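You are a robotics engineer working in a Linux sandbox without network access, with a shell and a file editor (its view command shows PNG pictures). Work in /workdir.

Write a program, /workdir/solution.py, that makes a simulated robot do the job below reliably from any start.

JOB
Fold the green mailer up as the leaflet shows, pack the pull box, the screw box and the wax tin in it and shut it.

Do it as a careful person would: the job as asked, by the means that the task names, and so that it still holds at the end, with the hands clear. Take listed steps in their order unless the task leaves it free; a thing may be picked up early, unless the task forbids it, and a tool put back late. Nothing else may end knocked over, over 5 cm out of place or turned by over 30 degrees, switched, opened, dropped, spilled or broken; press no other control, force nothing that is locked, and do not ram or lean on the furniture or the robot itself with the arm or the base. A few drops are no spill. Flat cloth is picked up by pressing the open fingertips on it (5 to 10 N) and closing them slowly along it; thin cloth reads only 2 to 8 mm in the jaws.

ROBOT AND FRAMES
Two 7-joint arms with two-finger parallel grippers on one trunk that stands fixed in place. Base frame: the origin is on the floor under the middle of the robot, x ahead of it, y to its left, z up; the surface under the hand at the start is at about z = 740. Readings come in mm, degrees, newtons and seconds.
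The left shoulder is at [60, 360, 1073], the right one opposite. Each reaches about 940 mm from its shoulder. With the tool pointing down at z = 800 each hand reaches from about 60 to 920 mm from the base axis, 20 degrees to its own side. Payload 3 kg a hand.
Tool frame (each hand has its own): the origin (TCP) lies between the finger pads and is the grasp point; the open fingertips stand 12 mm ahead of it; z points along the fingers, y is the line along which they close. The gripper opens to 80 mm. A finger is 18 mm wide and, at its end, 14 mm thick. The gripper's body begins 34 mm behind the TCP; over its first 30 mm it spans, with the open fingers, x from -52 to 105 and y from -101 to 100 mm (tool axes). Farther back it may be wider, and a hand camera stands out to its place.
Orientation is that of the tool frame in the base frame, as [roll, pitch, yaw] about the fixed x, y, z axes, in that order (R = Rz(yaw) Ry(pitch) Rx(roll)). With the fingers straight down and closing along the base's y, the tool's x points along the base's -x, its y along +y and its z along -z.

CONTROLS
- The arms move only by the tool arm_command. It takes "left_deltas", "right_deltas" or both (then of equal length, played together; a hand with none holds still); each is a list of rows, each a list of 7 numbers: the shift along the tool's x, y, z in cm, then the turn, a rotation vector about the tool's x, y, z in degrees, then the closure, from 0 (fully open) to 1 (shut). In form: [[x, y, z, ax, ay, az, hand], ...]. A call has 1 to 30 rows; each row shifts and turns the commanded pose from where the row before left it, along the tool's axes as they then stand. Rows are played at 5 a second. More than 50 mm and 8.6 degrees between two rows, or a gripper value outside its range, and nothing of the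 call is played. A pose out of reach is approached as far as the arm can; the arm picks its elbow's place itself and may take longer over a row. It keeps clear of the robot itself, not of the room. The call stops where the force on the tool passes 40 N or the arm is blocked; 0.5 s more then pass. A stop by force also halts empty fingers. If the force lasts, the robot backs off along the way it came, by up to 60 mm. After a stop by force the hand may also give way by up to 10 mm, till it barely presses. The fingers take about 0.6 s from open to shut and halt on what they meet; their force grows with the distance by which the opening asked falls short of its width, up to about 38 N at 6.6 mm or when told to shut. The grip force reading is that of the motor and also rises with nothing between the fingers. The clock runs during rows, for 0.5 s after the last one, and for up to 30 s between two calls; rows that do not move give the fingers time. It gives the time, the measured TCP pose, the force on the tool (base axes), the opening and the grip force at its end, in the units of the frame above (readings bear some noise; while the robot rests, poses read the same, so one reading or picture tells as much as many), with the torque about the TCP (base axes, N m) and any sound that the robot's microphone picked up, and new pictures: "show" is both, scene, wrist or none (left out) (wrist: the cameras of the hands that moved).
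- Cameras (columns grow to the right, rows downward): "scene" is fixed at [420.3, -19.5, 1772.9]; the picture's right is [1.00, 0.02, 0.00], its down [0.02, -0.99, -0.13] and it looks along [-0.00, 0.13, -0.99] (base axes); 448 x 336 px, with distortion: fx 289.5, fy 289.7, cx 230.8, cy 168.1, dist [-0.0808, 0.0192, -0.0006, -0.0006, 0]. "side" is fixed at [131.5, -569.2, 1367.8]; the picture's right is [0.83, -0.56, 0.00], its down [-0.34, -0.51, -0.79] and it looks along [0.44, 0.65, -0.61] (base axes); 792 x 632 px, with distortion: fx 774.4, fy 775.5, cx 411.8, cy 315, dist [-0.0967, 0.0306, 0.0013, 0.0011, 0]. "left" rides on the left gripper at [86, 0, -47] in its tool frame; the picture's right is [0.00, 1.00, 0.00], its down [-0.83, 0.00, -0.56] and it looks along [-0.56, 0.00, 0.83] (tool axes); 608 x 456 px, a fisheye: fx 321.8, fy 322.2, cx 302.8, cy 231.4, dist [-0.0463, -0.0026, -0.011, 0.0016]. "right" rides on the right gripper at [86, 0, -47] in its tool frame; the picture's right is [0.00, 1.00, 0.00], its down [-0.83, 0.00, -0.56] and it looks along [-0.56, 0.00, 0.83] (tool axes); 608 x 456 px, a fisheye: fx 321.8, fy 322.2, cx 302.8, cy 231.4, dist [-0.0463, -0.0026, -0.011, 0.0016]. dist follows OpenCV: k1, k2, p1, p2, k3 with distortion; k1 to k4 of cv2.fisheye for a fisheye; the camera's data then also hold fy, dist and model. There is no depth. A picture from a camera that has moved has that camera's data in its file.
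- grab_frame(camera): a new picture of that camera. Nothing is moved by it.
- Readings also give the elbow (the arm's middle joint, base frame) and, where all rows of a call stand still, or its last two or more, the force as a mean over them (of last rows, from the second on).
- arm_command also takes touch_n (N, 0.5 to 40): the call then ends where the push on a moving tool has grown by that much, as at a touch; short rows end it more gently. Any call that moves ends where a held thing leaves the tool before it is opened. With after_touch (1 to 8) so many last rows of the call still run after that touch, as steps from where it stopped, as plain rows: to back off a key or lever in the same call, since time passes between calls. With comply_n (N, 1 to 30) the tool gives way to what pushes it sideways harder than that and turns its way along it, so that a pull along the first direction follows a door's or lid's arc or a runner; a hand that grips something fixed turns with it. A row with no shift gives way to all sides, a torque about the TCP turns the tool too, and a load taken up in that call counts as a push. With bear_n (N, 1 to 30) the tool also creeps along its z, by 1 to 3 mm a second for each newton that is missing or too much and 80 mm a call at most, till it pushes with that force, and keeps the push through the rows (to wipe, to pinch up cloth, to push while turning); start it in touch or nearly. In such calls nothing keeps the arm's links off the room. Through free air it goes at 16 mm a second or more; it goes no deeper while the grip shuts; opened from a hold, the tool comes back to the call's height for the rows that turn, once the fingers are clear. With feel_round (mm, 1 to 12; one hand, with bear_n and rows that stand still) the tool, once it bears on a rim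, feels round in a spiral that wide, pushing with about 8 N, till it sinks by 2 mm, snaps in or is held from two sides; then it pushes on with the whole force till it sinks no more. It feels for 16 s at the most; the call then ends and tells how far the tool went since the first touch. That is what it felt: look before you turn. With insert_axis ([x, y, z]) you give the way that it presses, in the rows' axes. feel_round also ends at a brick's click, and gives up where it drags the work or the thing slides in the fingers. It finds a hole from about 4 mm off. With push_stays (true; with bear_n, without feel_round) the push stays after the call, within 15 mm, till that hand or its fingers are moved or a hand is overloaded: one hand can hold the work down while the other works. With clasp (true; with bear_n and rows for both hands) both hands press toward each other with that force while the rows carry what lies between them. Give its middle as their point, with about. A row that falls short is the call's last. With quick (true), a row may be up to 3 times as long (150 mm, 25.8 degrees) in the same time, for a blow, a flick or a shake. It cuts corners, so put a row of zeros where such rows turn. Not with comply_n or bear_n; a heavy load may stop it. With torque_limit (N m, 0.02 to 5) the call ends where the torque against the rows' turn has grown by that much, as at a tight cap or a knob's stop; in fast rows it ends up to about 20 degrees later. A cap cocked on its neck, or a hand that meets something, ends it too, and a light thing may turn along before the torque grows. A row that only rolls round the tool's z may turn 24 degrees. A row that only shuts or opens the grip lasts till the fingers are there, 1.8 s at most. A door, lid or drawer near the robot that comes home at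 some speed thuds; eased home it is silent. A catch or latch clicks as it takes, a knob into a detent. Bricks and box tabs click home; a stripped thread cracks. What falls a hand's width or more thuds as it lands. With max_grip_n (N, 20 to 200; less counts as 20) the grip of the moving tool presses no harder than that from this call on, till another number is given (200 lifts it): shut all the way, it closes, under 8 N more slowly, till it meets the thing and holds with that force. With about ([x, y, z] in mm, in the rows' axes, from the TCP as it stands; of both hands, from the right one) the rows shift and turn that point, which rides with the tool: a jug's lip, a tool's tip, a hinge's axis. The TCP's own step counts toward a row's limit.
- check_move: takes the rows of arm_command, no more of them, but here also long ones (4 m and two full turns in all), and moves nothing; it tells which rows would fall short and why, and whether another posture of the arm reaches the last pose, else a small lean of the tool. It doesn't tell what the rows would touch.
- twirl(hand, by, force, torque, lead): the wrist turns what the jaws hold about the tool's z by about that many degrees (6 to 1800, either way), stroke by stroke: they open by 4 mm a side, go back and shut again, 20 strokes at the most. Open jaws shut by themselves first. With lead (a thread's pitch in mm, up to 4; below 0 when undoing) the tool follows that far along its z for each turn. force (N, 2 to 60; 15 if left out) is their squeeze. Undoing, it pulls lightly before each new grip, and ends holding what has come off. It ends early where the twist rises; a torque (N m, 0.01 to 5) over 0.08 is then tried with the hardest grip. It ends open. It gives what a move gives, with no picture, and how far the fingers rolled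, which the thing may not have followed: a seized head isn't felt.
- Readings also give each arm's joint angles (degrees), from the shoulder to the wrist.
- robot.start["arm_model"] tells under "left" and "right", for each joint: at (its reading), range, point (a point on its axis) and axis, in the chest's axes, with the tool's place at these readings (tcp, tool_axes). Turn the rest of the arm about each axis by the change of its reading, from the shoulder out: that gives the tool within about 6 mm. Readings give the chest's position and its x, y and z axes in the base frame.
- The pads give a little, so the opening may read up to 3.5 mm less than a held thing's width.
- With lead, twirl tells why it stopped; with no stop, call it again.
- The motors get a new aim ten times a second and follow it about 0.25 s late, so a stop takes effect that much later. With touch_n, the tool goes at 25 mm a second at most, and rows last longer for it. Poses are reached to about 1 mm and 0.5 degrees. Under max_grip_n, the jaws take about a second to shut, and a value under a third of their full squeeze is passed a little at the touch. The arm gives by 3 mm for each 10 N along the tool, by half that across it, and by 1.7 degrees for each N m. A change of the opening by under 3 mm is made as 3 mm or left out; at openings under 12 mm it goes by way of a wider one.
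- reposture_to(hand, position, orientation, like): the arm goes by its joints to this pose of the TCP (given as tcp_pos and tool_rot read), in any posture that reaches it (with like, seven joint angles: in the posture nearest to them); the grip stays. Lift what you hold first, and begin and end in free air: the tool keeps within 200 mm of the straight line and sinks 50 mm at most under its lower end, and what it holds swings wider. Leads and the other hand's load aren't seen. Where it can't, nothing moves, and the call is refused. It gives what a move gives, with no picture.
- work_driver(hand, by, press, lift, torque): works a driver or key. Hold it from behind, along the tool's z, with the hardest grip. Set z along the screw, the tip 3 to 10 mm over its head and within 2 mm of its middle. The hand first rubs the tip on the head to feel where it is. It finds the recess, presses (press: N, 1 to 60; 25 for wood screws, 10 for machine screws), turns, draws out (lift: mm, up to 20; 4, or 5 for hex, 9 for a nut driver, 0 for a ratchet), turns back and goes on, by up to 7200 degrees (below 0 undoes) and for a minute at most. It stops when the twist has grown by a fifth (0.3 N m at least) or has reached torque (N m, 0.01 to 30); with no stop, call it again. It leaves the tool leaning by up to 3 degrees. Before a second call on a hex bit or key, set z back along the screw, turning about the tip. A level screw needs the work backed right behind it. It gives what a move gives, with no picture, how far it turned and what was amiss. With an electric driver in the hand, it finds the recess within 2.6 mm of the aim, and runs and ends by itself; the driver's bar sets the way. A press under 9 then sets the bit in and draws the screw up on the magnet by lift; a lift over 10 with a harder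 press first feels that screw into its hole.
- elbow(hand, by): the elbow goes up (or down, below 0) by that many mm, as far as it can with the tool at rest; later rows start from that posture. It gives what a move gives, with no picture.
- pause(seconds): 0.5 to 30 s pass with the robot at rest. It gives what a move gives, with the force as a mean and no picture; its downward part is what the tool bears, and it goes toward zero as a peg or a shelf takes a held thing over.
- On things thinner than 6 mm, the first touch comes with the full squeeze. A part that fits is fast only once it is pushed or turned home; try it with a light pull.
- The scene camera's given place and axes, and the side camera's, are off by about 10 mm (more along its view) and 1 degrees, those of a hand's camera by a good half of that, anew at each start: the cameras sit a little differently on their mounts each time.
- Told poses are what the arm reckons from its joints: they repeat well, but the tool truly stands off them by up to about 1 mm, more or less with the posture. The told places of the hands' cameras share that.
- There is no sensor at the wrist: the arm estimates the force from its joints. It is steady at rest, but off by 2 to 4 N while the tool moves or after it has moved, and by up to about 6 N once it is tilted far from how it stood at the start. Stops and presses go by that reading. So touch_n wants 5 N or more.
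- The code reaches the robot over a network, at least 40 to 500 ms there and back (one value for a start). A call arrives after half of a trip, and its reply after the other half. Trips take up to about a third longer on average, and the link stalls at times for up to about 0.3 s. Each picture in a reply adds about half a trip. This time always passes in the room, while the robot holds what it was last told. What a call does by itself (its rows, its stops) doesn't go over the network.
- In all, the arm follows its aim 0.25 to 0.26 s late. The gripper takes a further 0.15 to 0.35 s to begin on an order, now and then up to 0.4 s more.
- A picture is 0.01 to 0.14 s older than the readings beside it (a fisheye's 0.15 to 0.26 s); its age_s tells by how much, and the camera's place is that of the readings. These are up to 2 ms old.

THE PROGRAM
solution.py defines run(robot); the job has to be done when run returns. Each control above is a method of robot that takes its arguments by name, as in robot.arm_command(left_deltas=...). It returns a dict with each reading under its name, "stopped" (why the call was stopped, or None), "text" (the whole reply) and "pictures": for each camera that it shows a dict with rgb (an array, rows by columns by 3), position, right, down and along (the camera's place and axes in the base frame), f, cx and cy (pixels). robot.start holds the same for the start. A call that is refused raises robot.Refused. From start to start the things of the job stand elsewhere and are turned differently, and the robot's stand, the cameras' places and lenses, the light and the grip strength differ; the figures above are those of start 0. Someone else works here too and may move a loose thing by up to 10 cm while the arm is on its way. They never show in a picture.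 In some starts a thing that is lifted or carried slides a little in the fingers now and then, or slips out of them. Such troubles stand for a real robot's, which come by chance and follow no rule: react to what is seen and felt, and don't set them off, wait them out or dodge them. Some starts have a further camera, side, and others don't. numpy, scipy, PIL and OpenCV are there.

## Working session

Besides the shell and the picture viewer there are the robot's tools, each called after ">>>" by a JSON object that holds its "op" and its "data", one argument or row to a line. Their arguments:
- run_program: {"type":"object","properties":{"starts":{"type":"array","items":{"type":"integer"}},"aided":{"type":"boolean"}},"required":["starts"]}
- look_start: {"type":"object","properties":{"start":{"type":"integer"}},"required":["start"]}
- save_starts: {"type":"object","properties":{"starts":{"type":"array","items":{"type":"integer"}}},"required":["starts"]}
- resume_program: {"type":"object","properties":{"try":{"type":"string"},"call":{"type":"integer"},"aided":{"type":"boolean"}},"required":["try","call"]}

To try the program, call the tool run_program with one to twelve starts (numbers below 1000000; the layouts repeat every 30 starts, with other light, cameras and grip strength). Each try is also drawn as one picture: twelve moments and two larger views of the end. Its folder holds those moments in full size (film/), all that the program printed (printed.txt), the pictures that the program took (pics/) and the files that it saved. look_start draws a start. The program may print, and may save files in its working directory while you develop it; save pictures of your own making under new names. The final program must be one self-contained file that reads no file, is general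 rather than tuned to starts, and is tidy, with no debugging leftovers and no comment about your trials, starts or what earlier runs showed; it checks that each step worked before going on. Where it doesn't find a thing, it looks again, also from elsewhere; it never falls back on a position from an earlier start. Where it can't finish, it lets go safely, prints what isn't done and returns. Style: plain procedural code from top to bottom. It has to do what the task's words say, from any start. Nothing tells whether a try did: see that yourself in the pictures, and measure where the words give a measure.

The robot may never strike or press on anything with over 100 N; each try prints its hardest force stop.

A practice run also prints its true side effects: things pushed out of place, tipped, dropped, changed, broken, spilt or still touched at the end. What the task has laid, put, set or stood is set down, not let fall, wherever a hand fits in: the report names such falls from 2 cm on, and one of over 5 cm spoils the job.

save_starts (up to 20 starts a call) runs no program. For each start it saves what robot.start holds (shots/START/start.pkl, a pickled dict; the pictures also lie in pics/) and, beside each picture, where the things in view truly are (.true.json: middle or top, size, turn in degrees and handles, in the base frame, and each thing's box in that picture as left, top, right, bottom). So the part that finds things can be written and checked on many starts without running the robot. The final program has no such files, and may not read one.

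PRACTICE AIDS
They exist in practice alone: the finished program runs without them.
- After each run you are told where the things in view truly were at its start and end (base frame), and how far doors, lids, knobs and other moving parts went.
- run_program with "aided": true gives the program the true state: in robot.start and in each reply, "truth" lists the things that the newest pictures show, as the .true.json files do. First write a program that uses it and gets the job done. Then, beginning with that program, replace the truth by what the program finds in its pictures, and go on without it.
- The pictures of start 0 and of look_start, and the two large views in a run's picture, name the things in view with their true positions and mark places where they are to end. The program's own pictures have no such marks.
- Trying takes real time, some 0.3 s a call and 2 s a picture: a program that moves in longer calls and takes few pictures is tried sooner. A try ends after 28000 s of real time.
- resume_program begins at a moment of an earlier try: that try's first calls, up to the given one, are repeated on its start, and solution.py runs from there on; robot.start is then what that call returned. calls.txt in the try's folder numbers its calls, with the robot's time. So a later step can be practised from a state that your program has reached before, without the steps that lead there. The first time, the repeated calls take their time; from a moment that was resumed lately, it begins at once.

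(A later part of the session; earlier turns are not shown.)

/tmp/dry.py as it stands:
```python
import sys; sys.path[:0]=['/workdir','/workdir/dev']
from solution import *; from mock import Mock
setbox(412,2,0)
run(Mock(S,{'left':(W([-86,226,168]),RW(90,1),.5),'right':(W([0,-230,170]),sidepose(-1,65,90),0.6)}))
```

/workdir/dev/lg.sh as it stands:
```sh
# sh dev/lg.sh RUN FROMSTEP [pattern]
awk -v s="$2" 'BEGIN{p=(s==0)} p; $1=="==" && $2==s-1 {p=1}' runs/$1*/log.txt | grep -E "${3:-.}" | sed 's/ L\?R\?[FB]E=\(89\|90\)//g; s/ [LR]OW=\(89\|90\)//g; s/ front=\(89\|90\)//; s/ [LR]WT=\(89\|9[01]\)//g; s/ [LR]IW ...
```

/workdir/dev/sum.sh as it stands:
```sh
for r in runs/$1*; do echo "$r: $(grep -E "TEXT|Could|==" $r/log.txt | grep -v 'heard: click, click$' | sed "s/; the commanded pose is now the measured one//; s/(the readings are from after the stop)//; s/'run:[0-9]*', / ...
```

>>> {"op": "run_program", "data": {
  "starts": [15,3,10,19,26,28],
  "aided": true
}}

```text
start 15: the program ran to its end; ended at 342 s after 183 calls; force stops 1, the hardest at 47 N; side effects: none; picture: runs/060_start15/film.png
truly, at the start (base frame, mm): green mailer middle [433.0, 64.0, 741.0], turned 179.0 degrees; pull box middle [490.0, 308.0, 753.0], turned -169.0 degrees; green mailer inside top [433.0, 60.0, 743.0], turned 179.0 degrees; screw box middle [407.0, -323.0, 748.0], turned -111.0 degrees; wax tin middle [493.0, -275.0, 749.0], turned -98.0 degrees; green mailer left lid wing middle [532.0, -110.0, 741.0], turned to 0.0 degrees (shut 90.0, open 0.0); green mailer tuck flap middle [427.0, -187.0, 741.0], turned to -0.0 degrees (shut 90.0, open 0.0); green mailer left front ear middle [549.0, 146.0, 741.0], turned to -0.0 degrees (shut 90.0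, open 0.0); green mailer lid middle [429.0, -107.0, 741.0], turned to -0.0 degrees (shut 90.0, open 0.0); green mailer left back ear middle [546.0, -23.0, 741.0], turned to 0.0 degrees (shut 90.0, open 0.0); green mailer front wall middle [435.0, 150.0, 741.0], turned to 0.0 degrees (shut 90.0, open 0.0); green mailer left outer wall middle [556.0, 61.0, 741.0], turned to -0.0 degrees (shut 90.0, open 0.0); green mailer left wall top middle [588.0, 60.0, 741.0], turned to 0.0 degrees (shut 90.0, open 0.0); green mailer left inner wall middle [621.0, 60.0, 741.0], turned to 0.0 degrees (shut 90.0, open 0.0); green mailer back wall middle [431.0, -22.0, 741.0], turned to -0.0 degrees (shut 90.0, open 0.0); green mailer right front ear middle [320.0, 151.0, 741.0], turned to -0.0 degrees (shut 90.0, open 0.0)
truly, at the end (base frame, mm): green mailer middle [452.0, 2.0, 796.0], turned -90.0 degrees; pull box middle [480.0, 440.0, 753.0], turned -180.0 degrees; green mailer inside top [455.0, 2.0, 792.0], turned -90.0 degrees; screw box middle [620.0, -440.0, 748.0], turned -90.0 degrees; wax tin middle [500.0, -441.0, 749.0], turned -99.0 degrees; green mailer left front ear middle [425.0, 117.0, 876.0], turned to -0.6 degrees (shut 90.0, open 0.0); green mailer right front ear middle [425.0, -113.0, 876.0], turned to 0.0 degrees (shut 90.0, open 0.0); green mailer left inner wall middle [452.0, 190.0, 795.0], turned to 0.0 degrees (shut 90.0, open 0.0); green mailer right inner wall middle [451.0, -186.0, 795.0], turned to -0.0 degrees (shut 90.0, open 0.0); green mailer left wall top middle [452.0, 158.0, 795.0], turned to 0.0 degrees (shut 90.0, open 0.0); green mailer right wall top middle [451.0, -154.0, 795.0], turned to 0.0 degrees (shut 90.0, open 0.0); green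 mailer left outer wall middle [452.0, 125.0, 796.0], turned to -0.6 degrees (shut 90.0, open 0.0); green mailer right outer wall middle [451.0, -121.0, 796.0], turned to -0.6 degrees (shut 90.0, open 0.0); green mailer front wall middle [425.0, 2.0, 877.0], turned to -1.3 degrees (shut 90.0, open 0.0); green mailer left back ear middle [498.0, 117.0, 742.0], turned to 0.1 degrees (shut 90.0, open 0.0); green mailer right back ear middle [498.0, -113.0, 742.0], turned to 0.2 degrees (shut 90.0, open 0.0)
truly, parts that move: green mailer left lid wing turns from 90 (shut) to 0 (open) degrees: 0 at the start, 0 to 0.3 on the way, 0.2 at the end; green mailer tuck flap turns from 90 (shut) to 0 (open) degrees: -0 at the start, -0 to 1.1 on the way, 1 at the end; green mailer left front ear turns from 90 (shut) to 0 (open) degrees: -0 at the start, -0.6 to 0.1 on the way, -0.6 at the end; green mailer lid turns from 90 (shut) to 0 (open) degrees: -0 at the start, -0 to 8.5 on the way, 0.2 at the end; green mailer left back ear turns from 90 (shut) to 0 (open) degrees: 0 at the start, 0 to 0.1 on the way, 0.1 at the end; green mailer front wall turns from 90 (shut) to 0 (open) degrees: 0 at the start, -9 to 8.3 on the way, -1.3 at the end; green mailer left outer wall turns from 90 (shut) to 0 (open) degrees: -0 at the start, -0.8 to 1.1 on the way, -0.6 at the end; green mailer left wall top turns from 90 (shut) to 0 (open) degrees: 0 at the start, 0 to 0 on the way, 0 at the end
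Could not raise the back wall: stopped in row 15 (right hand): the force on the tool passed its limit at 47 N (the readings are from after the stop); the commanded pose is now the measured one
Could not raise the back wall: the mailer does not look as it should
Could not raise the back wall: the mailer does not look as it should

start 3: the program ran to its end; ended at 193 s after 131 calls; force stops 3, the hardest at 40 N; side effects: none; picture: runs/060_start3/film.png
truly, at the start (base frame, mm): green mailer middle [380.0, 25.0, 741.0], turned -63.0 degrees; pull box middle [516.0, 303.0, 753.0], turned 109.0 degrees; green mailer inside top [384.0, 27.0, 743.0], turned -63.0 degrees; screw box middle [409.0, -283.0, 748.0], turned -119.0 degrees; wax tin middle [553.0, -294.0, 749.0], turned -89.0 degrees; green mailer right inner wall middle [464.0, -144.0, 741.0], turned to 0.0 degrees (shut 90.0, open 0.0); green mailer right wall top middle [450.0, -115.0, 741.0], turned to 0.0 degrees (shut 90.0, open 0.0); green mailer right outer wall middle [435.0, -85.0, 741.0], turned to -0.0 degrees (shut 90.0, open 0.0); green mailer left lid wing middle [487.0, 194.0, 741.0], turned to 0.0 degrees (shut 90.0, open 0.0); green mailer right back ear middle [507.0, -40.0, 741.0], turned to 0.0 degrees (shut 90.0, open 0.0); green mailer lid middle [533.0, 101.0, 741.0], turned to -0.0 degrees (shut 90.0, open 0.0); green mailer tuck flap middle [605.0, 137.0, 741.0], turned to -0.0 degrees (shut 90.0, open 0.0); green mailer left back ear middle [405.0, 165.0, 741.0], turned to 0.0 degrees (shut 90.0, open 0.0); green mailer right front ear middle [356.0, -116.0, 741.0], turned to -0.0 degrees (shut 90.0, open 0.0); green mailer back wall middle [457.0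, 63.0, 741.0], turned to -0.0 degrees (shut 90.0, open 0.0); green mailer right lid wing middle [580.0, 9.0, 741.0], turned to 0.0 degrees (shut 90.0, open 0.0)
truly, at the end (base frame, mm): green mailer middle [380.0, 25.0, 741.0], turned -63.0 degrees; pull box middle [521.0, 440.0, 753.0], turned 179.0 degrees; green mailer inside top [384.0, 27.0, 743.0], turned -63.0 degrees; screw box middle [440.0, -440.0, 748.0], turned -90.0 degrees; wax tin middle [559.0, -440.0, 749.0], turned -89.0 degrees; green mailer left lid wing middle [487.0, 194.0, 741.0], turned to 0.0 degrees (shut 90.0, open 0.0); green mailer right inner wall middle [464.0, -144.0, 741.0], turned to 0.0 degrees (shut 90.0, open 0.0); green mailer left back ear middle [405.0, 165.0, 741.0], turned to 0.0 degrees (shut 90.0, open 0.0); green mailer right wall top middle [450.0, -115.0, 741.0], turned to 0.0 degrees (shut 90.0, open 0.0); green mailer tuck flap middle [605.0, 137.0, 741.0], turned to -0.0 degrees (shut 90.0, open 0.0); green mailer lid middle [533.0, 101.0, 741.0], turned to -0.0 degrees (shut 90.0, open 0.0); green mailer right outer wall middle [435.0, -85.0, 741.0], turned to -0.0 degrees (shut 90.0, open 0.0); green mailer left inner wall middle [296.0, 193.0, 741.0], turned to 0.0 degrees (shut 90.0, open 0.0); green mailer left wall top middle [310.0, 164.0, 741.0], turned to 0.0 degrees (shut 90.0, open 0.0); green mailer right front ear middle [356.0, -116.0, 741.0], turned to -0.0 degrees (shut 90.0, open 0.0); green mailer left outer wall middle [325.0, 135.0, 741.0], turned to -0.0 degrees (shut 90.0, open 0.0)
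truly, parts that move: green mailer right inner wall turns from 90 (shut) to 0 (open) degrees: 0 at the start, 0 to 0 on the way, 0 at the end; green mailer right wall top turns from 90 (shut) to 0 (open) degrees: 0 at the start, 0 to 0 on the way, 0 at the end; green mailer right outer wall turns from 90 (shut) to 0 (open) degrees: -0 at the start, -0 to -0 on the way, -0 at the end; green mailer left lid wing turns from 90 (shut) to 0 (open) degrees: 0 at the start, 0 to 0 on the way, 0 at the end; green mailer right back ear turns from 90 (shut) to 0 (open) degrees: 0 at the start, 0 to 0 on the way, 0 at the end; green mailer lid turns from 90 (shut) to 0 (open) degrees: -0 at the start, -0 to -0 on the way, -0 at the end; green mailer tuck flap turns from 90 (shut) to 0 (open) degrees: -0 at the start, -0 to -0 on the way, -0 at the end; green mailer left back ear turns from 90 (shut) to 0 (open) degrees: 0 at the start, 0 to 0 on the way, 0 at the end
Could not lay it square: stopped in row 10 (right hand): the force on the tool passed its limit at 40 N (the readings are from after the stop); the commanded pose is now the measured one
Could not lay it square: stopped in row 10 (right hand): the force on the tool passed its limit at 40 N (the readings are from after the stop); the commanded pose is now the measured one
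Could not lay it square: stopped in row 10 (right hand): the force on the tool passed its limit at 40 N (the readings are from after the stop); the commanded pose is now the measured one

start 10: the program ran to its end; ended at 1173 s after 483 calls; force stops 1, the hardest at 45 N; side effects: none; picture: runs/060_start10/film.png
truly, at the start (base frame, mm): green mailer middle [401.0, 71.0, 741.0], turned -73.0 degrees; pull box middle [488.0, 305.0, 753.0], turned -92.0 degrees; green mailer inside top [405.0, 72.0, 743.0], turned -73.0 degrees; screw box middle [379.0, -254.0, 748.0], turned -94.0 degrees; wax tin middle [527.0, -278.0, 749.0], turned -89.0 degrees; green mailer right inner wall middle [455.0, -109.0, 741.0], turned to 0.0 degrees (shut 90.0, open 0.0); green mailer right wall top middle [445.0, -78.0, 741.0], turned to 0.0 degrees (shut 90.0, open 0.0); green mailer right outer wall middle [436.0, -47.0, 741.0], turned to -0.0 degrees (shut 90.0, open 0.0); green mailer right back ear middle [515.0, -15.0, 741.0], turned to 0.0 degrees (shut 90.0, open 0.0); green mailer left lid wing middle [536.0, 219.0, 741.0], turned to 0.0 degrees (shut 90.0, open 0.0); green mailer left back ear middle [450.0, 205.0, 741.0], turned to 0.0 degrees (shut 90.0, open 0.0); green mailer lid middle [564.0, 120.0, 741.0], turned to -0.0 degrees (shut 90.0, open 0.0); green mailer right front ear middle [353.0, -63.0, 741.0], turned to -0.0 degrees (shut 90.0, open 0.0); green mailer tuck flap middle [642.0, 143.0, 741.0], turned to -0.0 degrees (shut 90.0, open 0.0); green mailer back wall middle [484.0, 96.0, 741.0], turned to -0.0 degrees (shut 90.0, open 0.0); green mailer right lid wing middle [595.0, 20.0, 741.0], turned to 0.0 degrees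 (shut 90.0, open 0.0)
truly, at the end (base frame, mm): green mailer middle [467.0, -1.0, 741.0], turned -88.0 degrees; pull box middle [497.0, 1.0, 756.0], turned 92.0 degrees; green mailer inside top [471.0, -1.0, 743.0], turned -88.0 degrees; screw box middle [454.0, 25.0, 751.0], turned -89.0 degrees; wax tin middle [449.0, -34.0, 752.0], turned -115.0 degrees; green mailer right wall top middle [470.0, -91.0, 800.0], turned to 92.6 degrees (shut 90.0, open 0.0); green mailer left wall top middle [464.0, 89.0, 800.0], turned to 92.4 degrees (shut 90.0, open 0.0); green mailer right outer wall middle [470.0, -94.0, 771.0], turned to 89.5 degrees (shut 90.0, open 0.0); green mailer left outer wall middle [464.0, 93.0, 771.0], turned to 89.5 degrees (shut 90.0, open 0.0); green mailer right lid wing middle [471.0, -83.0, 776.0], turned to 89.0 degrees (shut 90.0, open 0.0); green mailer right inner wall middle [470.0, -87.0, 771.0], turned to 86.7 degrees (shut 90.0, open 0.0); green mailer right front ear middle [438.0, -92.0, 770.0], turned to 89.5 degrees (shut 90.0, open 0.0); green mailer right back ear middle [501.0, -90.0, 769.0], turned to 89.5 degrees (shut 90.0, open 0.0); green mailer left lid wing middle [465.0, 81.0, 777.0], turned to 89.0 degrees (shut 90.0, open 0.0); green mailer left back ear middle [495.0, 90.0, 769.0], turned to 89.5 degrees (shut 90.0, open 0.0); green mailer left inner wall middle [464.0, 85.0, 771.0], turned to 86.9 degrees (shut 90.0, open 0.0)
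truly, parts that move: green mailer right inner wall turns from 90 (shut) to 0 (open) degrees: 0 at the start, -1.2 to 109.4 on the way, 86.7 at the end; green mailer right wall top turns from 90 (shut) to 0 (open) degrees: 0 at the start, -1.1 to 98.1 on the way, 92.6 at the end; green mailer right outer wall turns from 90 (shut) to 0 (open) degrees: -0 at the start, -1.8 to 90.4 on the way, 89.5 at the end; green mailer right back ear turns from 90 (shut) to 0 (open) degrees: 0 at the start, -0.5 to 147.1 on the way, 89.5 at the end; green mailer left lid wing turns from 90 (shut) to 0 (open) degrees: 0 at the start, 0 to 148 on the way, 89 at the end; green mailer left back ear turns from 90 (shut) to 0 (open) degrees: 0 at the start, 0 to 135.2 on the way, 89.5 at the end; green mailer lid turns from 90 (shut) to 0 (open) degrees: -0 at the start, -108.5 to 91.4 on the way, 91.4 at the end; green mailer right front ear turns from 90 (shut) to 0 (open) degrees: -0 at the start, -44.3 to 146 on the way, 89.5 at the end
Could not pack the screw box: stopped in row 3 (right hand): the force on the tool passed its limit at 45 N (the readings are from after the stop) (hand on the other arm); the commanded pose is now the measured one
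ok

start 19: the program ran to its end; ended at 1327 s after 486 calls; force stops 1, the hardest at 43 N; side effects: none; picture: runs/060_start19/film.png
truly, at the start (base frame, mm): green mailer middle [399.0, 36.0, 741.0], turned -62.0 degrees; pull box middle [549.0, 331.0, 753.0], turned -115.0 degrees; green mailer inside top [402.0, 38.0, 743.0], turned -62.0 degrees; screw box middle [492.0, -219.0, 748.0], turned -74.0 degrees; wax tin middle [578.0, -242.0, 749.0], turned -76.0 degrees; green mailer right inner wall middle [488.0, -129.0, 741.0], turned to 0.0 degrees (shut 90.0, open 0.0); green mailer right wall top middle [472.0, -101.0, 741.0], turned to 0.0 degrees (shut 90.0, open 0.0); green mailer right outer wall middle [457.0, -72.0, 741.0], turned to -0.0 degrees (shut 90.0, open 0.0); green mailer right back ear middle [528.0, -25.0, 741.0], turned to 0.0 degrees (shut 90.0, open 0.0); green mailer left lid wing middle [500.0, 209.0, 741.0], turned to 0.0 degrees (shut 90.0, open 0.0); green mailer right front ear middle [378.0, -105.0, 741.0], turned to -0.0 degrees (shut 90.0, open 0.0); green mailer left back ear middle [419.0, 178.0, 741.0], turned to 0.0 degrees (shut 90.0, open 0.0); green mailer lid middle [549.0, 117.0, 741.0], turned to -0.0 degrees (shut 90.0, open 0.0); green mailer right lid wing middle [599.0, 26.0, 741.0], turned to 0.0 degrees (shut 90.0, open 0.0); green mailer back wall middle [474.0, 77.0, 741.0], turned to -0.0 degrees (shut 90.0, open 0.0); green mailer tuck flap middle [620.0, 155.0, 741.0], turned to -0.0 degrees (shut 90.0, open 0.0)
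truly, at the end (base frame, mm): green mailer middle [463.0, -4.0, 741.0], turned -87.0 degrees; pull box middle [493.0, -3.0, 756.0], turned 93.0 degrees; green mailer inside top [467.0, -3.0, 743.0], turned -87.0 degrees; screw box middle [448.0, 23.0, 751.0], turned -87.0 degrees; wax tin middle [445.0, -36.0, 752.0], turned -102.0 degrees; green mailer right wall top middle [467.0, -94.0, 800.0], turned to 93.1 degrees (shut 90.0, open 0.0); green mailer left wall top middle [458.0, 87.0, 801.0], turned to 90.4 degrees (shut 90.0, open 0.0); green mailer right outer wall middle [468.0, -97.0, 771.0], turned to 89.5 degrees (shut 90.0, open 0.0); green mailer left outer wall middle [458.0, 90.0, 771.0], turned to 89.5 degrees (shut 90.0, open 0.0); green mailer right lid wing middle [468.0, -86.0, 776.0], turned to 89.1 degrees (shut 90.0, open 0.0); green mailer right inner wall middle [467.0, -90.0, 771.0], turned to 86.2 degrees (shut 90.0, open 0.0); green mailer right front ear middle [436.0, -95.0, 770.0], turned to 89.5 degrees (shut 90.0, open 0.0); green mailer right back ear middle [498.0, -92.0, 769.0], turned to 89.5 degrees (shut 90.0, open 0.0); green mailer left lid wing middle [459.0, 79.0, 777.0], turned to 89.0 degrees (shut 90.0, open 0.0); green mailer left inner wall middle [458.0, 83.0, 771.0], turned to 88.9 degrees (shut 90.0, open 0.0); green mailer left back ear middle [489.0, 88.0, 769.0], turned to 89.5 degrees (shut 90.0, open 0.0)
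truly, parts that move: green mailer right inner wall turns from 90 (shut) to 0 (open) degrees: 0 at the start, 0 to 108.4 on the way, 86.2 at the end; green mailer right wall top turns from 90 (shut) to 0 (open) degrees: 0 at the start, 0 to 98.1 on the way, 93.1 at the end; green mailer right outer wall turns from 90 (shut) to 0 (open) degrees: -0 at the start, -2.1 to 90.4 on the way, 89.5 at the end; green mailer right back ear turns from 90 (shut) to 0 (open) degrees: 0 at the start, -0.5 to 146 on the way, 89.5 at the end; green mailer left lid wing turns from 90 (shut) to 0 (open) degrees: 0 at the start, 0 to 149.4 on the way, 89 at the end; green mailer right front ear turns from 90 (shut) to 0 (open) degrees: -0 at the start, -43.8 to 146.6 on the way, 89.5 at the end; green mailer left back ear turns from 90 (shut) to 0 (open) degrees: 0 at the start, 0 to 135.5 on the way, 89.5 at the end; green mailer lid turns from 90 (shut) to 0 (open) degrees: -0 at the start, -109.5 to 91.5 on the way, 91.5 at the end
Could not pack the screw box: stopped in row 3 (left hand): the force on the tool passed its limit at 43 N (the readings are from after the stop) (hand on the other arm); the commanded pose is now the measured one
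ok

start 26: the program ran to its end; ended at 220 s after 138 calls; force stops 2, the hardest at 40 N; side effects: none; picture: runs/060_start26/film.png
truly, at the start (base frame, mm): green mailer middle [382.0, -146.0, 741.0], turned -125.0 degrees; pull box middle [461.0, 260.0, 753.0], turned -4.0 degrees; green mailer inside top [386.0, -148.0, 743.0], turned -125.0 degrees; screw box middle [406.0, -407.0, 748.0], turned -91.0 degrees; wax tin middle [522.0, -408.0, 749.0], turned -72.0 degrees; green mailer right lid wing middle [462.0, -329.0, 741.0], turned to 0.0 degrees (shut 90.0, open 0.0); green mailer right back ear middle [385.0, -288.0, 741.0], turned to 0.0 degrees (shut 90.0, open 0.0); green mailer tuck flap middle [588.0, -291.0, 741.0], turned to -0.0 degrees (shut 90.0, open 0.0); green mailer left front ear middle [380.0, -3.0, 741.0], turned to -0.0 degrees (shut 90.0, open 0.0); green mailer left wall top middle [472.0, -18.0, 741.0], turned to 0.0 degrees (shut 90.0, open 0.0); green mailer left inner wall middle [491.0, 8.0, 741.0], turned to 0.0 degrees (shut 90.0, open 0.0); green mailer left outer wall middle [453.0, -45.0, 741.0], turned to -0.0 degrees (shut 90.0, open 0.0); green mailer lid middle [522.0, -244.0, 741.0], turned to -0.0 degrees (shut 90.0, open 0.0); green mailer right inner wall middle [274.0, -299.0, 741.0], turned to 0.0 degrees (shut 90.0, open 0.0); green mailer right wall top middle [292.0, -273.0, 741.0], turned to 0.0 degrees (shut 90.0, open 0.0); green mailer front wall middle [312.0, -96.0, 741.0], turned to 0.0 degrees (shut 90.0, open 0.0)
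truly, at the end (base frame, mm): green mailer middle [382.0, -146.0, 741.0], turned -125.0 degrees; pull box middle [460.0, 440.0, 753.0], turned 0.0 degrees; green mailer inside top [386.0, -148.0, 743.0], turned -125.0 degrees; screw box middle [641.0, -438.0, 748.0], turned -90.0 degrees; wax tin middle [520.0, -439.0, 749.0], turned -72.0 degrees; green mailer right lid wing middle [462.0, -329.0, 741.0], turned to 0.0 degrees (shut 90.0, open 0.0); green mailer lid middle [522.0, -244.0, 741.0], turned to -0.0 degrees (shut 90.0, open 0.0); green mailer tuck flap middle [588.0, -291.0, 741.0], turned to -0.0 degrees (shut 90.0, open 0.0); green mailer back wall middle [453.0, -195.0, 741.0], turned to -0.0 degrees (shut 90.0, open 0.0); green mailer right back ear middle [385.0, -288.0, 741.0], turned to 0.0 degrees (shut 90.0, open 0.0); green mailer left lid wing middle [582.0, -160.0, 741.0], turned to 0.0 degrees (shut 90.0, open 0.0); green mailer right outer wall middle [311.0, -246.0, 741.0], turned to -0.0 degrees (shut 90.0, open 0.0); green mailer left back ear middle [518.0, -101.0, 741.0], turned to 0.0 degrees (shut 90.0, open 0.0); green mailer right wall top middle [292.0, -273.0, 741.0], turned to 0.0 degrees (shut 90.0, open 0.0); green mailer right inner wall middle [274.0, -299.0, 741.0], turned to 0.0 degrees (shut 90.0, open 0.0); green mailer left outer wall middle [453.0, -45.0, 741.0], turned to -0.0 degrees (shut 90.0, open 0.0)
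truly, parts that move: green mailer right lid wing turns from 90 (shut) to 0 (open) degrees: 0 at the start, 0 to 0 on the way, 0 at the end; green mailer right back ear turns from 90 (shut) to 0 (open) degrees: 0 at the start, 0 to 0 on the way, 0 at the end; green mailer tuck flap turns from 90 (shut) to 0 (open) degrees: -0 at the start, -0 to -0 on the way, -0 at the end; green mailer left front ear turns from 90 (shut) to 0 (open) degrees: -0 at the start, -0 to -0 on the way, -0 at the end; green mailer left wall top turns from 90 (shut) to 0 (open) degrees: 0 at the start, 0 to 0 on the way, 0 at the end; green mailer left inner wall turns from 90 (shut) to 0 (open) degrees: 0 at the start, 0 to 0 on the way, 0 at the end; green mailer left outer wall turns from 90 (shut) to 0 (open) degrees: -0 at the start, -0 to -0 on the way, -0 at the end; green mailer lid turns from 90 (shut) to 0 (open) degrees: -0 at the start, -0 to -0 on the way, -0 at the end
Could not lay it square: it found no way there; nothing moved
Could not lay it square: stopped in row 9 (right hand): the force on the tool passed its limit at 40 N (the readings are from after the stop); the commanded pose is now the measured one
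Could not lay it square: stopped in row 10 (right hand): the force on the tool passed its limit at 40 N (the readings are from after the stop); the commanded pose is now the measured one

start 28: the program ran to its end; ended at 1353 s after 537 calls; force stops 2, the hardest at 44 N; side effects: none; picture: runs/060_start28/film.png
truly, at the start (base frame, mm): green mailer middle [512.0, 138.0, 741.0], turned -60.0 degrees; pull box middle [578.0, 398.0, 753.0], turned 44.0 degrees; green mailer inside top [516.0, 140.0, 743.0], turned -60.0 degrees; screw box middle [492.0, -209.0, 748.0], turned -60.0 degrees; wax tin middle [645.0, -240.0, 749.0], turned -106.0 degrees; green mailer right front ear middle [497.0, -4.0, 741.0], turned to -0.0 degrees (shut 90.0, open 0.0); green mailer right inner wall middle [607.0, -24.0, 741.0], turned to 0.0 degrees (shut 90.0, open 0.0); green mailer right wall top middle [591.0, 3.0, 741.0], turned to 0.0 degrees (shut 90.0, open 0.0); green mailer right outer wall middle [574.0, 32.0, 741.0], turned to -0.0 degrees (shut 90.0, open 0.0); green mailer left back ear middle [527.0, 280.0, 741.0], turned to 0.0 degrees (shut 90.0, open 0.0); green mailer left lid wing middle [608.0, 314.0, 741.0], turned to 0.0 degrees (shut 90.0, open 0.0); green mailer left outer wall middle [450.0, 244.0, 741.0], turned to -0.0 degrees (shut 90.0, open 0.0); green mailer left wall top middle [434.0, 272.0, 741.0], turned to 0.0 degrees (shut 90.0, open 0.0); green mailer left inner wall middle [417.0, 300.0, 741.0], turned to 0.0 degrees (shut 90.0, open 0.0); green mailer back wall middle [587.0, 181.0, 741.0], turned to -0.0 degrees (shut 90.0, open 0.0); green mailer lid middle [659.0, 224.0, 741.0], turned to -0.0 degrees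 (shut 90.0, open 0.0)
truly, at the end (base frame, mm): green mailer middle [441.0, 31.0, 741.0], turned -83.0 degrees; pull box middle [471.0, 35.0, 756.0], turned -83.0 degrees; green mailer inside top [445.0, 32.0, 743.0], turned -83.0 degrees; screw box middle [425.0, 56.0, 751.0], turned -83.0 degrees; wax tin middle [425.0, -3.0, 752.0], turned -129.0 degrees; green mailer right wall top middle [452.0, -58.0, 800.0], turned to 92.5 degrees (shut 90.0, open 0.0); green mailer left wall top middle [430.0, 121.0, 800.0], turned to 91.0 degrees (shut 90.0, open 0.0); green mailer right outer wall middle [453.0, -62.0, 771.0], turned to 89.5 degrees (shut 90.0, open 0.0); green mailer left outer wall middle [429.0, 124.0, 771.0], turned to 89.5 degrees (shut 90.0, open 0.0); green mailer right lid wing middle [452.0, -51.0, 777.0], turned to 89.0 degrees (shut 90.0, open 0.0); green mailer right inner wall middle [452.0, -55.0, 771.0], turned to 86.8 degrees (shut 90.0, open 0.0); green mailer right front ear middle [421.0, -62.0, 770.0], turned to 89.5 degrees (shut 90.0, open 0.0); green mailer left lid wing middle [431.0, 113.0, 777.0], turned to 89.0 degrees (shut 90.0, open 0.0); green mailer right back ear middle [483.0, -54.0, 769.0], turned to 89.5 degrees (shut 90.0, open 0.0); green mailer left inner wall middle [430.0, 117.0, 771.0], turned to 88.3 degrees (shut 90.0, open 0.0); green mailer left back ear middle [461.0, 124.0, 769.0], turned to 89.5 degrees (shut 90.0, open 0.0)
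truly, parts that move: green mailer right front ear turns from 90 (shut) to 0 (open) degrees: -0 at the start, -42.1 to 146 on the way, 89.5 at the end; green mailer right inner wall turns from 90 (shut) to 0 (open) degrees: 0 at the start, 0 to 109.3 on the way, 86.8 at the end; green mailer right wall top turns from 90 (shut) to 0 (open) degrees: 0 at the start, 0 to 98.1 on the way, 92.5 at the end; green mailer right outer wall turns from 90 (shut) to 0 (open) degrees: -0 at the start, -2 to 90.4 on the way, 89.5 at the end; green mailer left back ear turns from 90 (shut) to 0 (open) degrees: 0 at the start, 0 to 136.5 on the way, 89.5 at the end; green mailer left lid wing turns from 90 (shut) to 0 (open) degrees: 0 at the start, 0 to 148.9 on the way, 89 at the end; green mailer left outer wall turns from 90 (shut) to 0 (open) degrees: -0 at the start, -0 to 90.5 on the way, 89.5 at the end; green mailer left wall top turns from 90 (shut) to 0 (open) degrees: 0 at the start, 0 to 98.3 on the way, 91 at the end
Could not raise the back wall: stopped in row 10 (right hand): the force on the tool passed its limit at 40 N (the readings are from after the stop); the commanded pose is now the measured one
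Could not pack the screw box: stopped in row 3 (left hand): the force on the tool passed its limit at 44 N (the readings are from after the stop) (hand on the other arm); the commanded pose is now the measured one
ok
```

```bash
cd /workdir; sh dev/sum.sh 060
```

```text
runs/060_start10: 0 1 2 3 4 5 6 7 8 9 10 11   TEXT 1013.8 stopped in row 3 (right hand): the force on the tool passed its limit at 45 N  (hand on the other arm) Could not pack the screw box: stopped in row 3 (right hand): the force on the tool passed its limit at 45 N  (hand on the other arm) ['pack:1160', 'contents:1105', 'go:168', 'go_both:163', ' 12 13 14 
runs/060_start15: 0 1 2   TEXT 290.9 stopped in row 15 (right hand): the force on the tool passed its limit at 47 N  Could not raise the back wall: stopped in row 15 (right hand): the force on the tool passed its limit at 47 N  ['bend_back_wall:825', 'go:168', 'go_both:163', 'play:136', 'require:32'] Could not raise the back wall: the mailer does not look as it should ['bend_back_wall:803', 'look:447'] Could not raise the back wall: the mailer does not look as it should ['bend_back_wall:803', 'look:447'] 
runs/060_start19: 0 1 2 3 4 5 6 7 8 9 10 11   TEXT 1143.2 stopped in row 3 (left hand): the force on the tool passed its limit at 43 N  (hand on the other arm) Could not pack the screw box: stopped in row 3 (left hand): the force on the tool passed its limit at 43 N  (hand on the other arm) ['pack:1160', 'contents:1105', 'go:168', 'go_both:163', 'p 12 13 14 
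runs/060_start26: 0 1 Could not lay it square: it found no way there; nothing moved ['square_blank:726', 'look:442', 'stand_by:432', 'ready:201', 'swing:185', 'call:67', '_answer:53']   TEXT 175.6 stopped in row 9 (right hand): the force on the tool passed its limit at 40 N  Could not lay it square: stopped in row 9 (right hand): the force on the tool passed its limit at 40 N  ['square_blank:732', 'go_both:163', 'play:136', 'require:32']   TEXT 206.7 stopped in row 10 (right hand): the force on the tool passed its limit at 40 N  Could not lay it square: stopped in row 10 (right hand): the force on the tool passed its limit at 40 N  ['square_blank:732', 'go_both:163', 'play:136', 'require:32'] 
runs/060_start28: 0 1 2   TEXT 297.2 stopped in row 10 (right hand): the force on the tool passed its limit at 40 N  Could not raise the back wall: stopped in row 10 (right hand): the force on the tool passed its limit at 40 N  ['bend_back_wall:811', 'square_blank:732', 'go_both:163', 'play:136', 'require: 3 4 5 6 7 8 9 10 11   TEXT 1184.2 stopped in row 3 (left hand): the force on the tool passed its limit at 44 N  (hand on the other arm) Could not pack the screw box: stopped in row 3 (left hand): the force on the tool passed its limit at 44 N  (hand on the other arm) ['pack:1160', 'contents:1105', 'go:168', 'go_both:163', 'p 12 13 14 
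runs/060_start3: 0 1   TEXT 129.1 stopped in row 10 (right hand): the force on the tool passed its limit at 40 N  Could not lay it square: stopped in row 10 (right hand): the force on the tool passed its limit at 40 N  ['square_blank:732', 'go_both:163', 'play:136', 'require:32']   TEXT 155.4 stopped in row 10 (right hand): the force on the tool passed its limit at 40 N  Could not lay it square: stopped in row 10 (right hand): the force on the tool passed its limit at 40 N  ['square_blank:732', 'go_both:163', 'play:136', 'require:32']   TEXT 180.3 stopped in row 10 (right hand): the force on the tool passed its limit at 40 N  Could not lay it square: stopped in row 10 (right hand): the force on the tool passed its limit at 40 N  ['square_blank:732', 'go_both:163', 'play:136', 'require:32'] 
```

```bash
cd /workdir; sh dev/lg.sh 060_start3 2 | cut -c1-130 | sed -n 1,8p; echo; sh dev/lg.sh 060_start15 2 | grep -E "square_blank" | cut -c1-130| head; sh dev/lg.sh 060_start15 3 | grep -B7 -A3 "TEXT" | cut -c1-150; echo; sh dev/lg.sh 060_start28 3 | head -16 | cut -c1-130; cat dev/dry.py | head -40
```

```text
  fit v15 q=1.01 (380.7,24.6,26.5)  | (380,25,741,27,t0) 
  127 square_blank:731 l(82.1,160.5,24.5) w0.0 F1 r(-81.9,-160.9,23.8) w0.0 F1 (380,25,741,27,t0) 
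  TEXT 129.1 stopped in row 10 (right hand): the force on the tool passed its limit at 40 N (the readings are from after the stop)
  129 square_blank:732 l(81.4,160.9,12.1) w0.0 F2 r(-82.0,-161.1,12.5) w10.0 F3 (380,25,741,27,t0) 
Could not lay it square: stopped in row 10 (right hand): the force on the tool passed its limit at 40 N (the readings are from aft
  130 withdraw:217 l(81.4,160.9,12.1) w12.0 F2 r(-82.3,-161.3,12.4) w0.1 F1 (380,25,741,27,t0) 
  132 withdraw:217 l(81.1,161.1,62.3) w12.0 F1 r(-82.3,-161.3,12.4) w0.0 F1 (380,25,741,27,t0) 
  133 withdraw:217 l(81.3,161.1,62.1) w12.0 F1 r(-82.2,-161.3,12.5) w12.1 F1 (380,25,741,27,t0) 

  151 square_blank:731 l(-81.1,160.7,24.1) w0.0 F1 r(81.9,-161.8,24.4) w0.0 F2 (433,64,741,-91,t0) 
  154 square_blank:732 l(-82.2,161.8,12.3) w0.0 F10 r(82.1,-161.2,12.3) w0.0 F11 (433,64,741,-91,t0) 
  157 square_blank:734 l(-73.8,152.8,13.1) w0.0 F2 r(73.7,-153.1,13.5) w0.0 F1 (433,64,741,-91,t0) 
  163 square_blank:741 l(20.3,191.6,13.3) w0.0 F2 r(-29.4,-143.3,13.1) w0.0 F2 (432,27,741,-35,t0) 
  168 square_blank:741 l(-73.8,152.3,14.0) w0.0 F3 r(73.7,-152.1,13.3) w0.0 F1 (436,0,742,-1,t0) 
  170 square_blank:742 l(-80.3,159.2,23.9) w0.0 F1 r(79.9,-158.9,23.8) w0.0 F2 (436,0,742,-1,t0) 
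  262 bend_back_wall:823 r(131.6,-61.5,160.6) w2.6 F18 (501,-1,796,0,t107) front=8 back=107
  263 bend_back_wall:823 r(144.6,-61.5,155.3) w2.6 F24 (505,0,794,0,t112) front=8 back=111
  264 bend_back_wall:823 r(152.2,-61.6,139.4) w2.6 F4 (496,-1,788,0,t126) back=125
  265 bend_back_wall:823 r(161.1,-61.0,132.7) w2.6 F5 (500,0,785,0,t131) front=-4 back=130
  266 bend_back_wall:823 r(169.5,-60.9,125.1) w2.6 F6 (504,0,782,0,t136) front=-7 back=135
  267 bend_back_wall:823 r(178.4,-60.9,118.3) w2.6 F9 (507,0,781,0,t141) front=-9 back=138 lid=3 ROW=-2
  287 bend_back_wall:824 r(178.7,-60.9,118.1) w2.9 F10 (507,0,781,0,t141) front=-9 back=138 lid=3 ROW=-2
  TEXT 290.9 stopped in row 15 (right hand): the force on the tool passed its limit at 47 N (the readings are from after the stop); the commanded pose
  291 bend_back_wall:825 r(7.4,-59.9,163.6) w2.4 F3 (454,0,797,0,t72) front=-2 back=72
Could not raise the back wall: stopped in row 15 (right hand): the force on the tool passed its limit at 47 N (the readings are from after the stop); 
  293 withdraw:217 r(8.7,-60.4,164.7) w2.4 F1 (455,0,798,-1,t73) back=72

  218 lift_front_edge:763 l(79.4,-45.1,25.6) w72.1 F1 r(-87.0,-62.1,24.5) w75.9 F2 (455,0,742,1,t0) 
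  220 lift_front_edge:765 l(79.6,-45.1,17.6) w71.8 F12 r(-87.1,-62.1,24.2) w75.9 F2 (455,0,742,1,t0) 
  223 lift_front_edge:766 l(79.7,-45.2,17.6) w71.8 F11 r(-82.2,-61.3,13.9) w76.4 F9 (455,0,742,1,t0) 
  226 lift_front_edge:768 l(81.1,-45.3,17.7) w72.1 F8 r(-74.1,-61.2,14.0) w77.0 F15 (457,0,741,1,t0) 
  227 lift_front_edge:771 l(82.2,-45.3,17.5) w72.1 F7 r(-71.6,-61.0,13.8) w77.2 F15 (459,0,741,1,t0) 
  234 lift_front_edge:772 l(82.3,-44.3,17.6) w72.1 F7 r(-46.2,-62.1,97.8) w75.9 F5 (461,0,745,1,t3) back=3
  238 lift_front_edge:772 l(81.8,-44.4,17.6) w72.1 F9 r(-21.4,-61.9,130.2) w75.9 F2 (461,0,745,1,t3) back=3
  243 lift_front_edge:773 l(81.9,-44.5,17.8) w72.1 F9 r(-21.4,-61.9,130.0) w75.9 F2 (461,0,745,1,t3) back=3
  249 lift_front_edge:774 l(81.9,-44.6,17.8) w72.1 F8 r(-94.8,-62.3,67.4) w75.9 F0 (461,0,745,1,t3) back=3
  256 fork_front_edge:784 l(82.0,-44.9,17.8) w72.1 F8 r(-58.3,-61.6,125.6) w40.0 F3 (465,0,747,1,t6) back=6
  257 fork_front_edge:784 l(82.0,-44.9,17.8) w72.1 F8 r(-43.0,-62.0,142.0) w40.0 F1 (465,0,747,1,t6) back=6
  258 fork_front_edge:785 l(81.5,-44.9,17.8) w72.1 F8 r(-38.2,-62.8,136.5) w40.0 F2 (464,0,747,1,t5) back=6
  260 fork_front_edge:786 l(81.5,-44.9,17.8) w72.1 F8 r(-37.2,-62.4,136.7) w0.0 F2 (464,0,747,1,t5) back=6
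  262 bend_back_wall:806 l(79.5,-44.9,30.2) w72.1 F2 r(-37.1,-62.5,136.6) w0.0 F2 (463,0,742,1,t1) back=5
  265 bend_back_wall:807 l(79.1,185.4,229.9) w72.1 F2 r(-37.0,-62.4,136.6) w0.0 F3 (463,0,743,1,t1) back=5
  266 withdraw:217 l(79.1,185.6,230.2) w79.9 F2 r(-37.4,-62.4,136.8) w0.0 F3 (463,0,743,1,t1) back=5
"""Kinematic dry run of the clean program with clearance checks: python dev/dry.py work flat crease stand"""
import sys,glob; sys.path.insert(0,'/workdir/dev'); import geo, numpy as np, inspect
from scipy.spatial.transform import Rotation as Rot
G={}; exec(compile(''.join(open(f).read() for f in sorted(glob.glob('/workdir/src/*.py'))),'sol','exec'),G); S=G['S']
work,flat,crease,stand=map(float,sys.argv[1:5]); first,last=map(int,sys.argv[5:7])
N={'front':'FW','back':'BW','lid':'LID','flap':'TF'}
for h,k in(('left','L'),('right','R')):
    for a,b in(('front ear','fe'),('back ear','be'),('wing','wg'),('outer wall','ow'),('wall top','wt'),('inner wall','iw')): N[f'{h} {a}']=k+b
class Mock:
    class Refused(Exception): pass
    def __init__(s):
        s.P={h:[np.array([450.,170*v,1020]),G['downward'](90*v),0.] for h,v in G['SIDE'].items()}; s.t=0; s.start=s.reply()
    def reply(s):
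        r={'time_s':round(s.t,1),'stopped':None,'text':''}
        for h,(p,R,g) in s.P.items(): r.update({h+'_tcp_pos':p.copy(),h+'_tool_rot':Rot.from_matrix(R).as_euler('xyz',degrees=True),h+'_width':80*(1-g)})
        return r
    def pause(s,seconds): s.t+=seconds; return s.reply()
    def check(s,hands,worst,i):
        o,B=G['mailer_frame']()
        out=geo.clear({h:(B.T@(p-o),B.T@R,80*(1-g)) for h,(p,R,g) in s.P.items()},{N[k]:S['model'][k] for k in N},5,tuple(N.values())+('base',))
        for h in hands:
            p,R,g=s.P[h]; d=np.linalg.norm(p-207*R[:,2]-[60,360*G['SIDE'][h],1073])
            if d<310: out[h[0]+'.near']=d-310
            if d>750: out[h[0]+'.far']=750-d
            for n,A in geo.hand(p,R,80*(1-g)).items():
                Q=geo.pts(A[2],A[3])@A[0].T+A[1]; Q=Q[(Q[:,2]<1015)&(abs(Q[:,1])<330)]
                if len(Q):
                    d=(stand+.35*(Q[:,2]-740)-Q[:,0]).min()
                    if d<15: out[f'{h[0]}.{n}/easel']=d
        for k,v in out.items():
            if v<worst.get(k,(99,0))[0]: worst[k]=(v,i)
    def show(s,worst):
        f=[x for x in inspect.stack()[2:] if x.function not in('play','go','go_both','shift','grip','rest','swing','ready','rise','stand_by')][0]
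        if worst: print(f.function,f.lineno,' '.join(f'{k}={v:.0f}@{i}' for k,(v,i) in sorted(worst.items(),key=lambda kv:kv[1])[:5]))
    def reposture_to(s,hand,position,orientation,like):
        p0,R0,g=s.P[hand]; R=Rot.from_euler('xyz',orientation,degrees=True).as_matrix(); rv=Rot.from_matrix(R0.T@R).as_rotvec(); w={}
        for i in range(1,7):
            s.P[hand]=[p0+(np.array(position)-p0)*i/6,R0@Rot.from_rotvec(rv*i/6).as_matrix(),g]; s.check([hand],w,f's{i}')
        s.t+=2.5; s.show(w); return s.reply()
    def arm_command(s,**kw):
```

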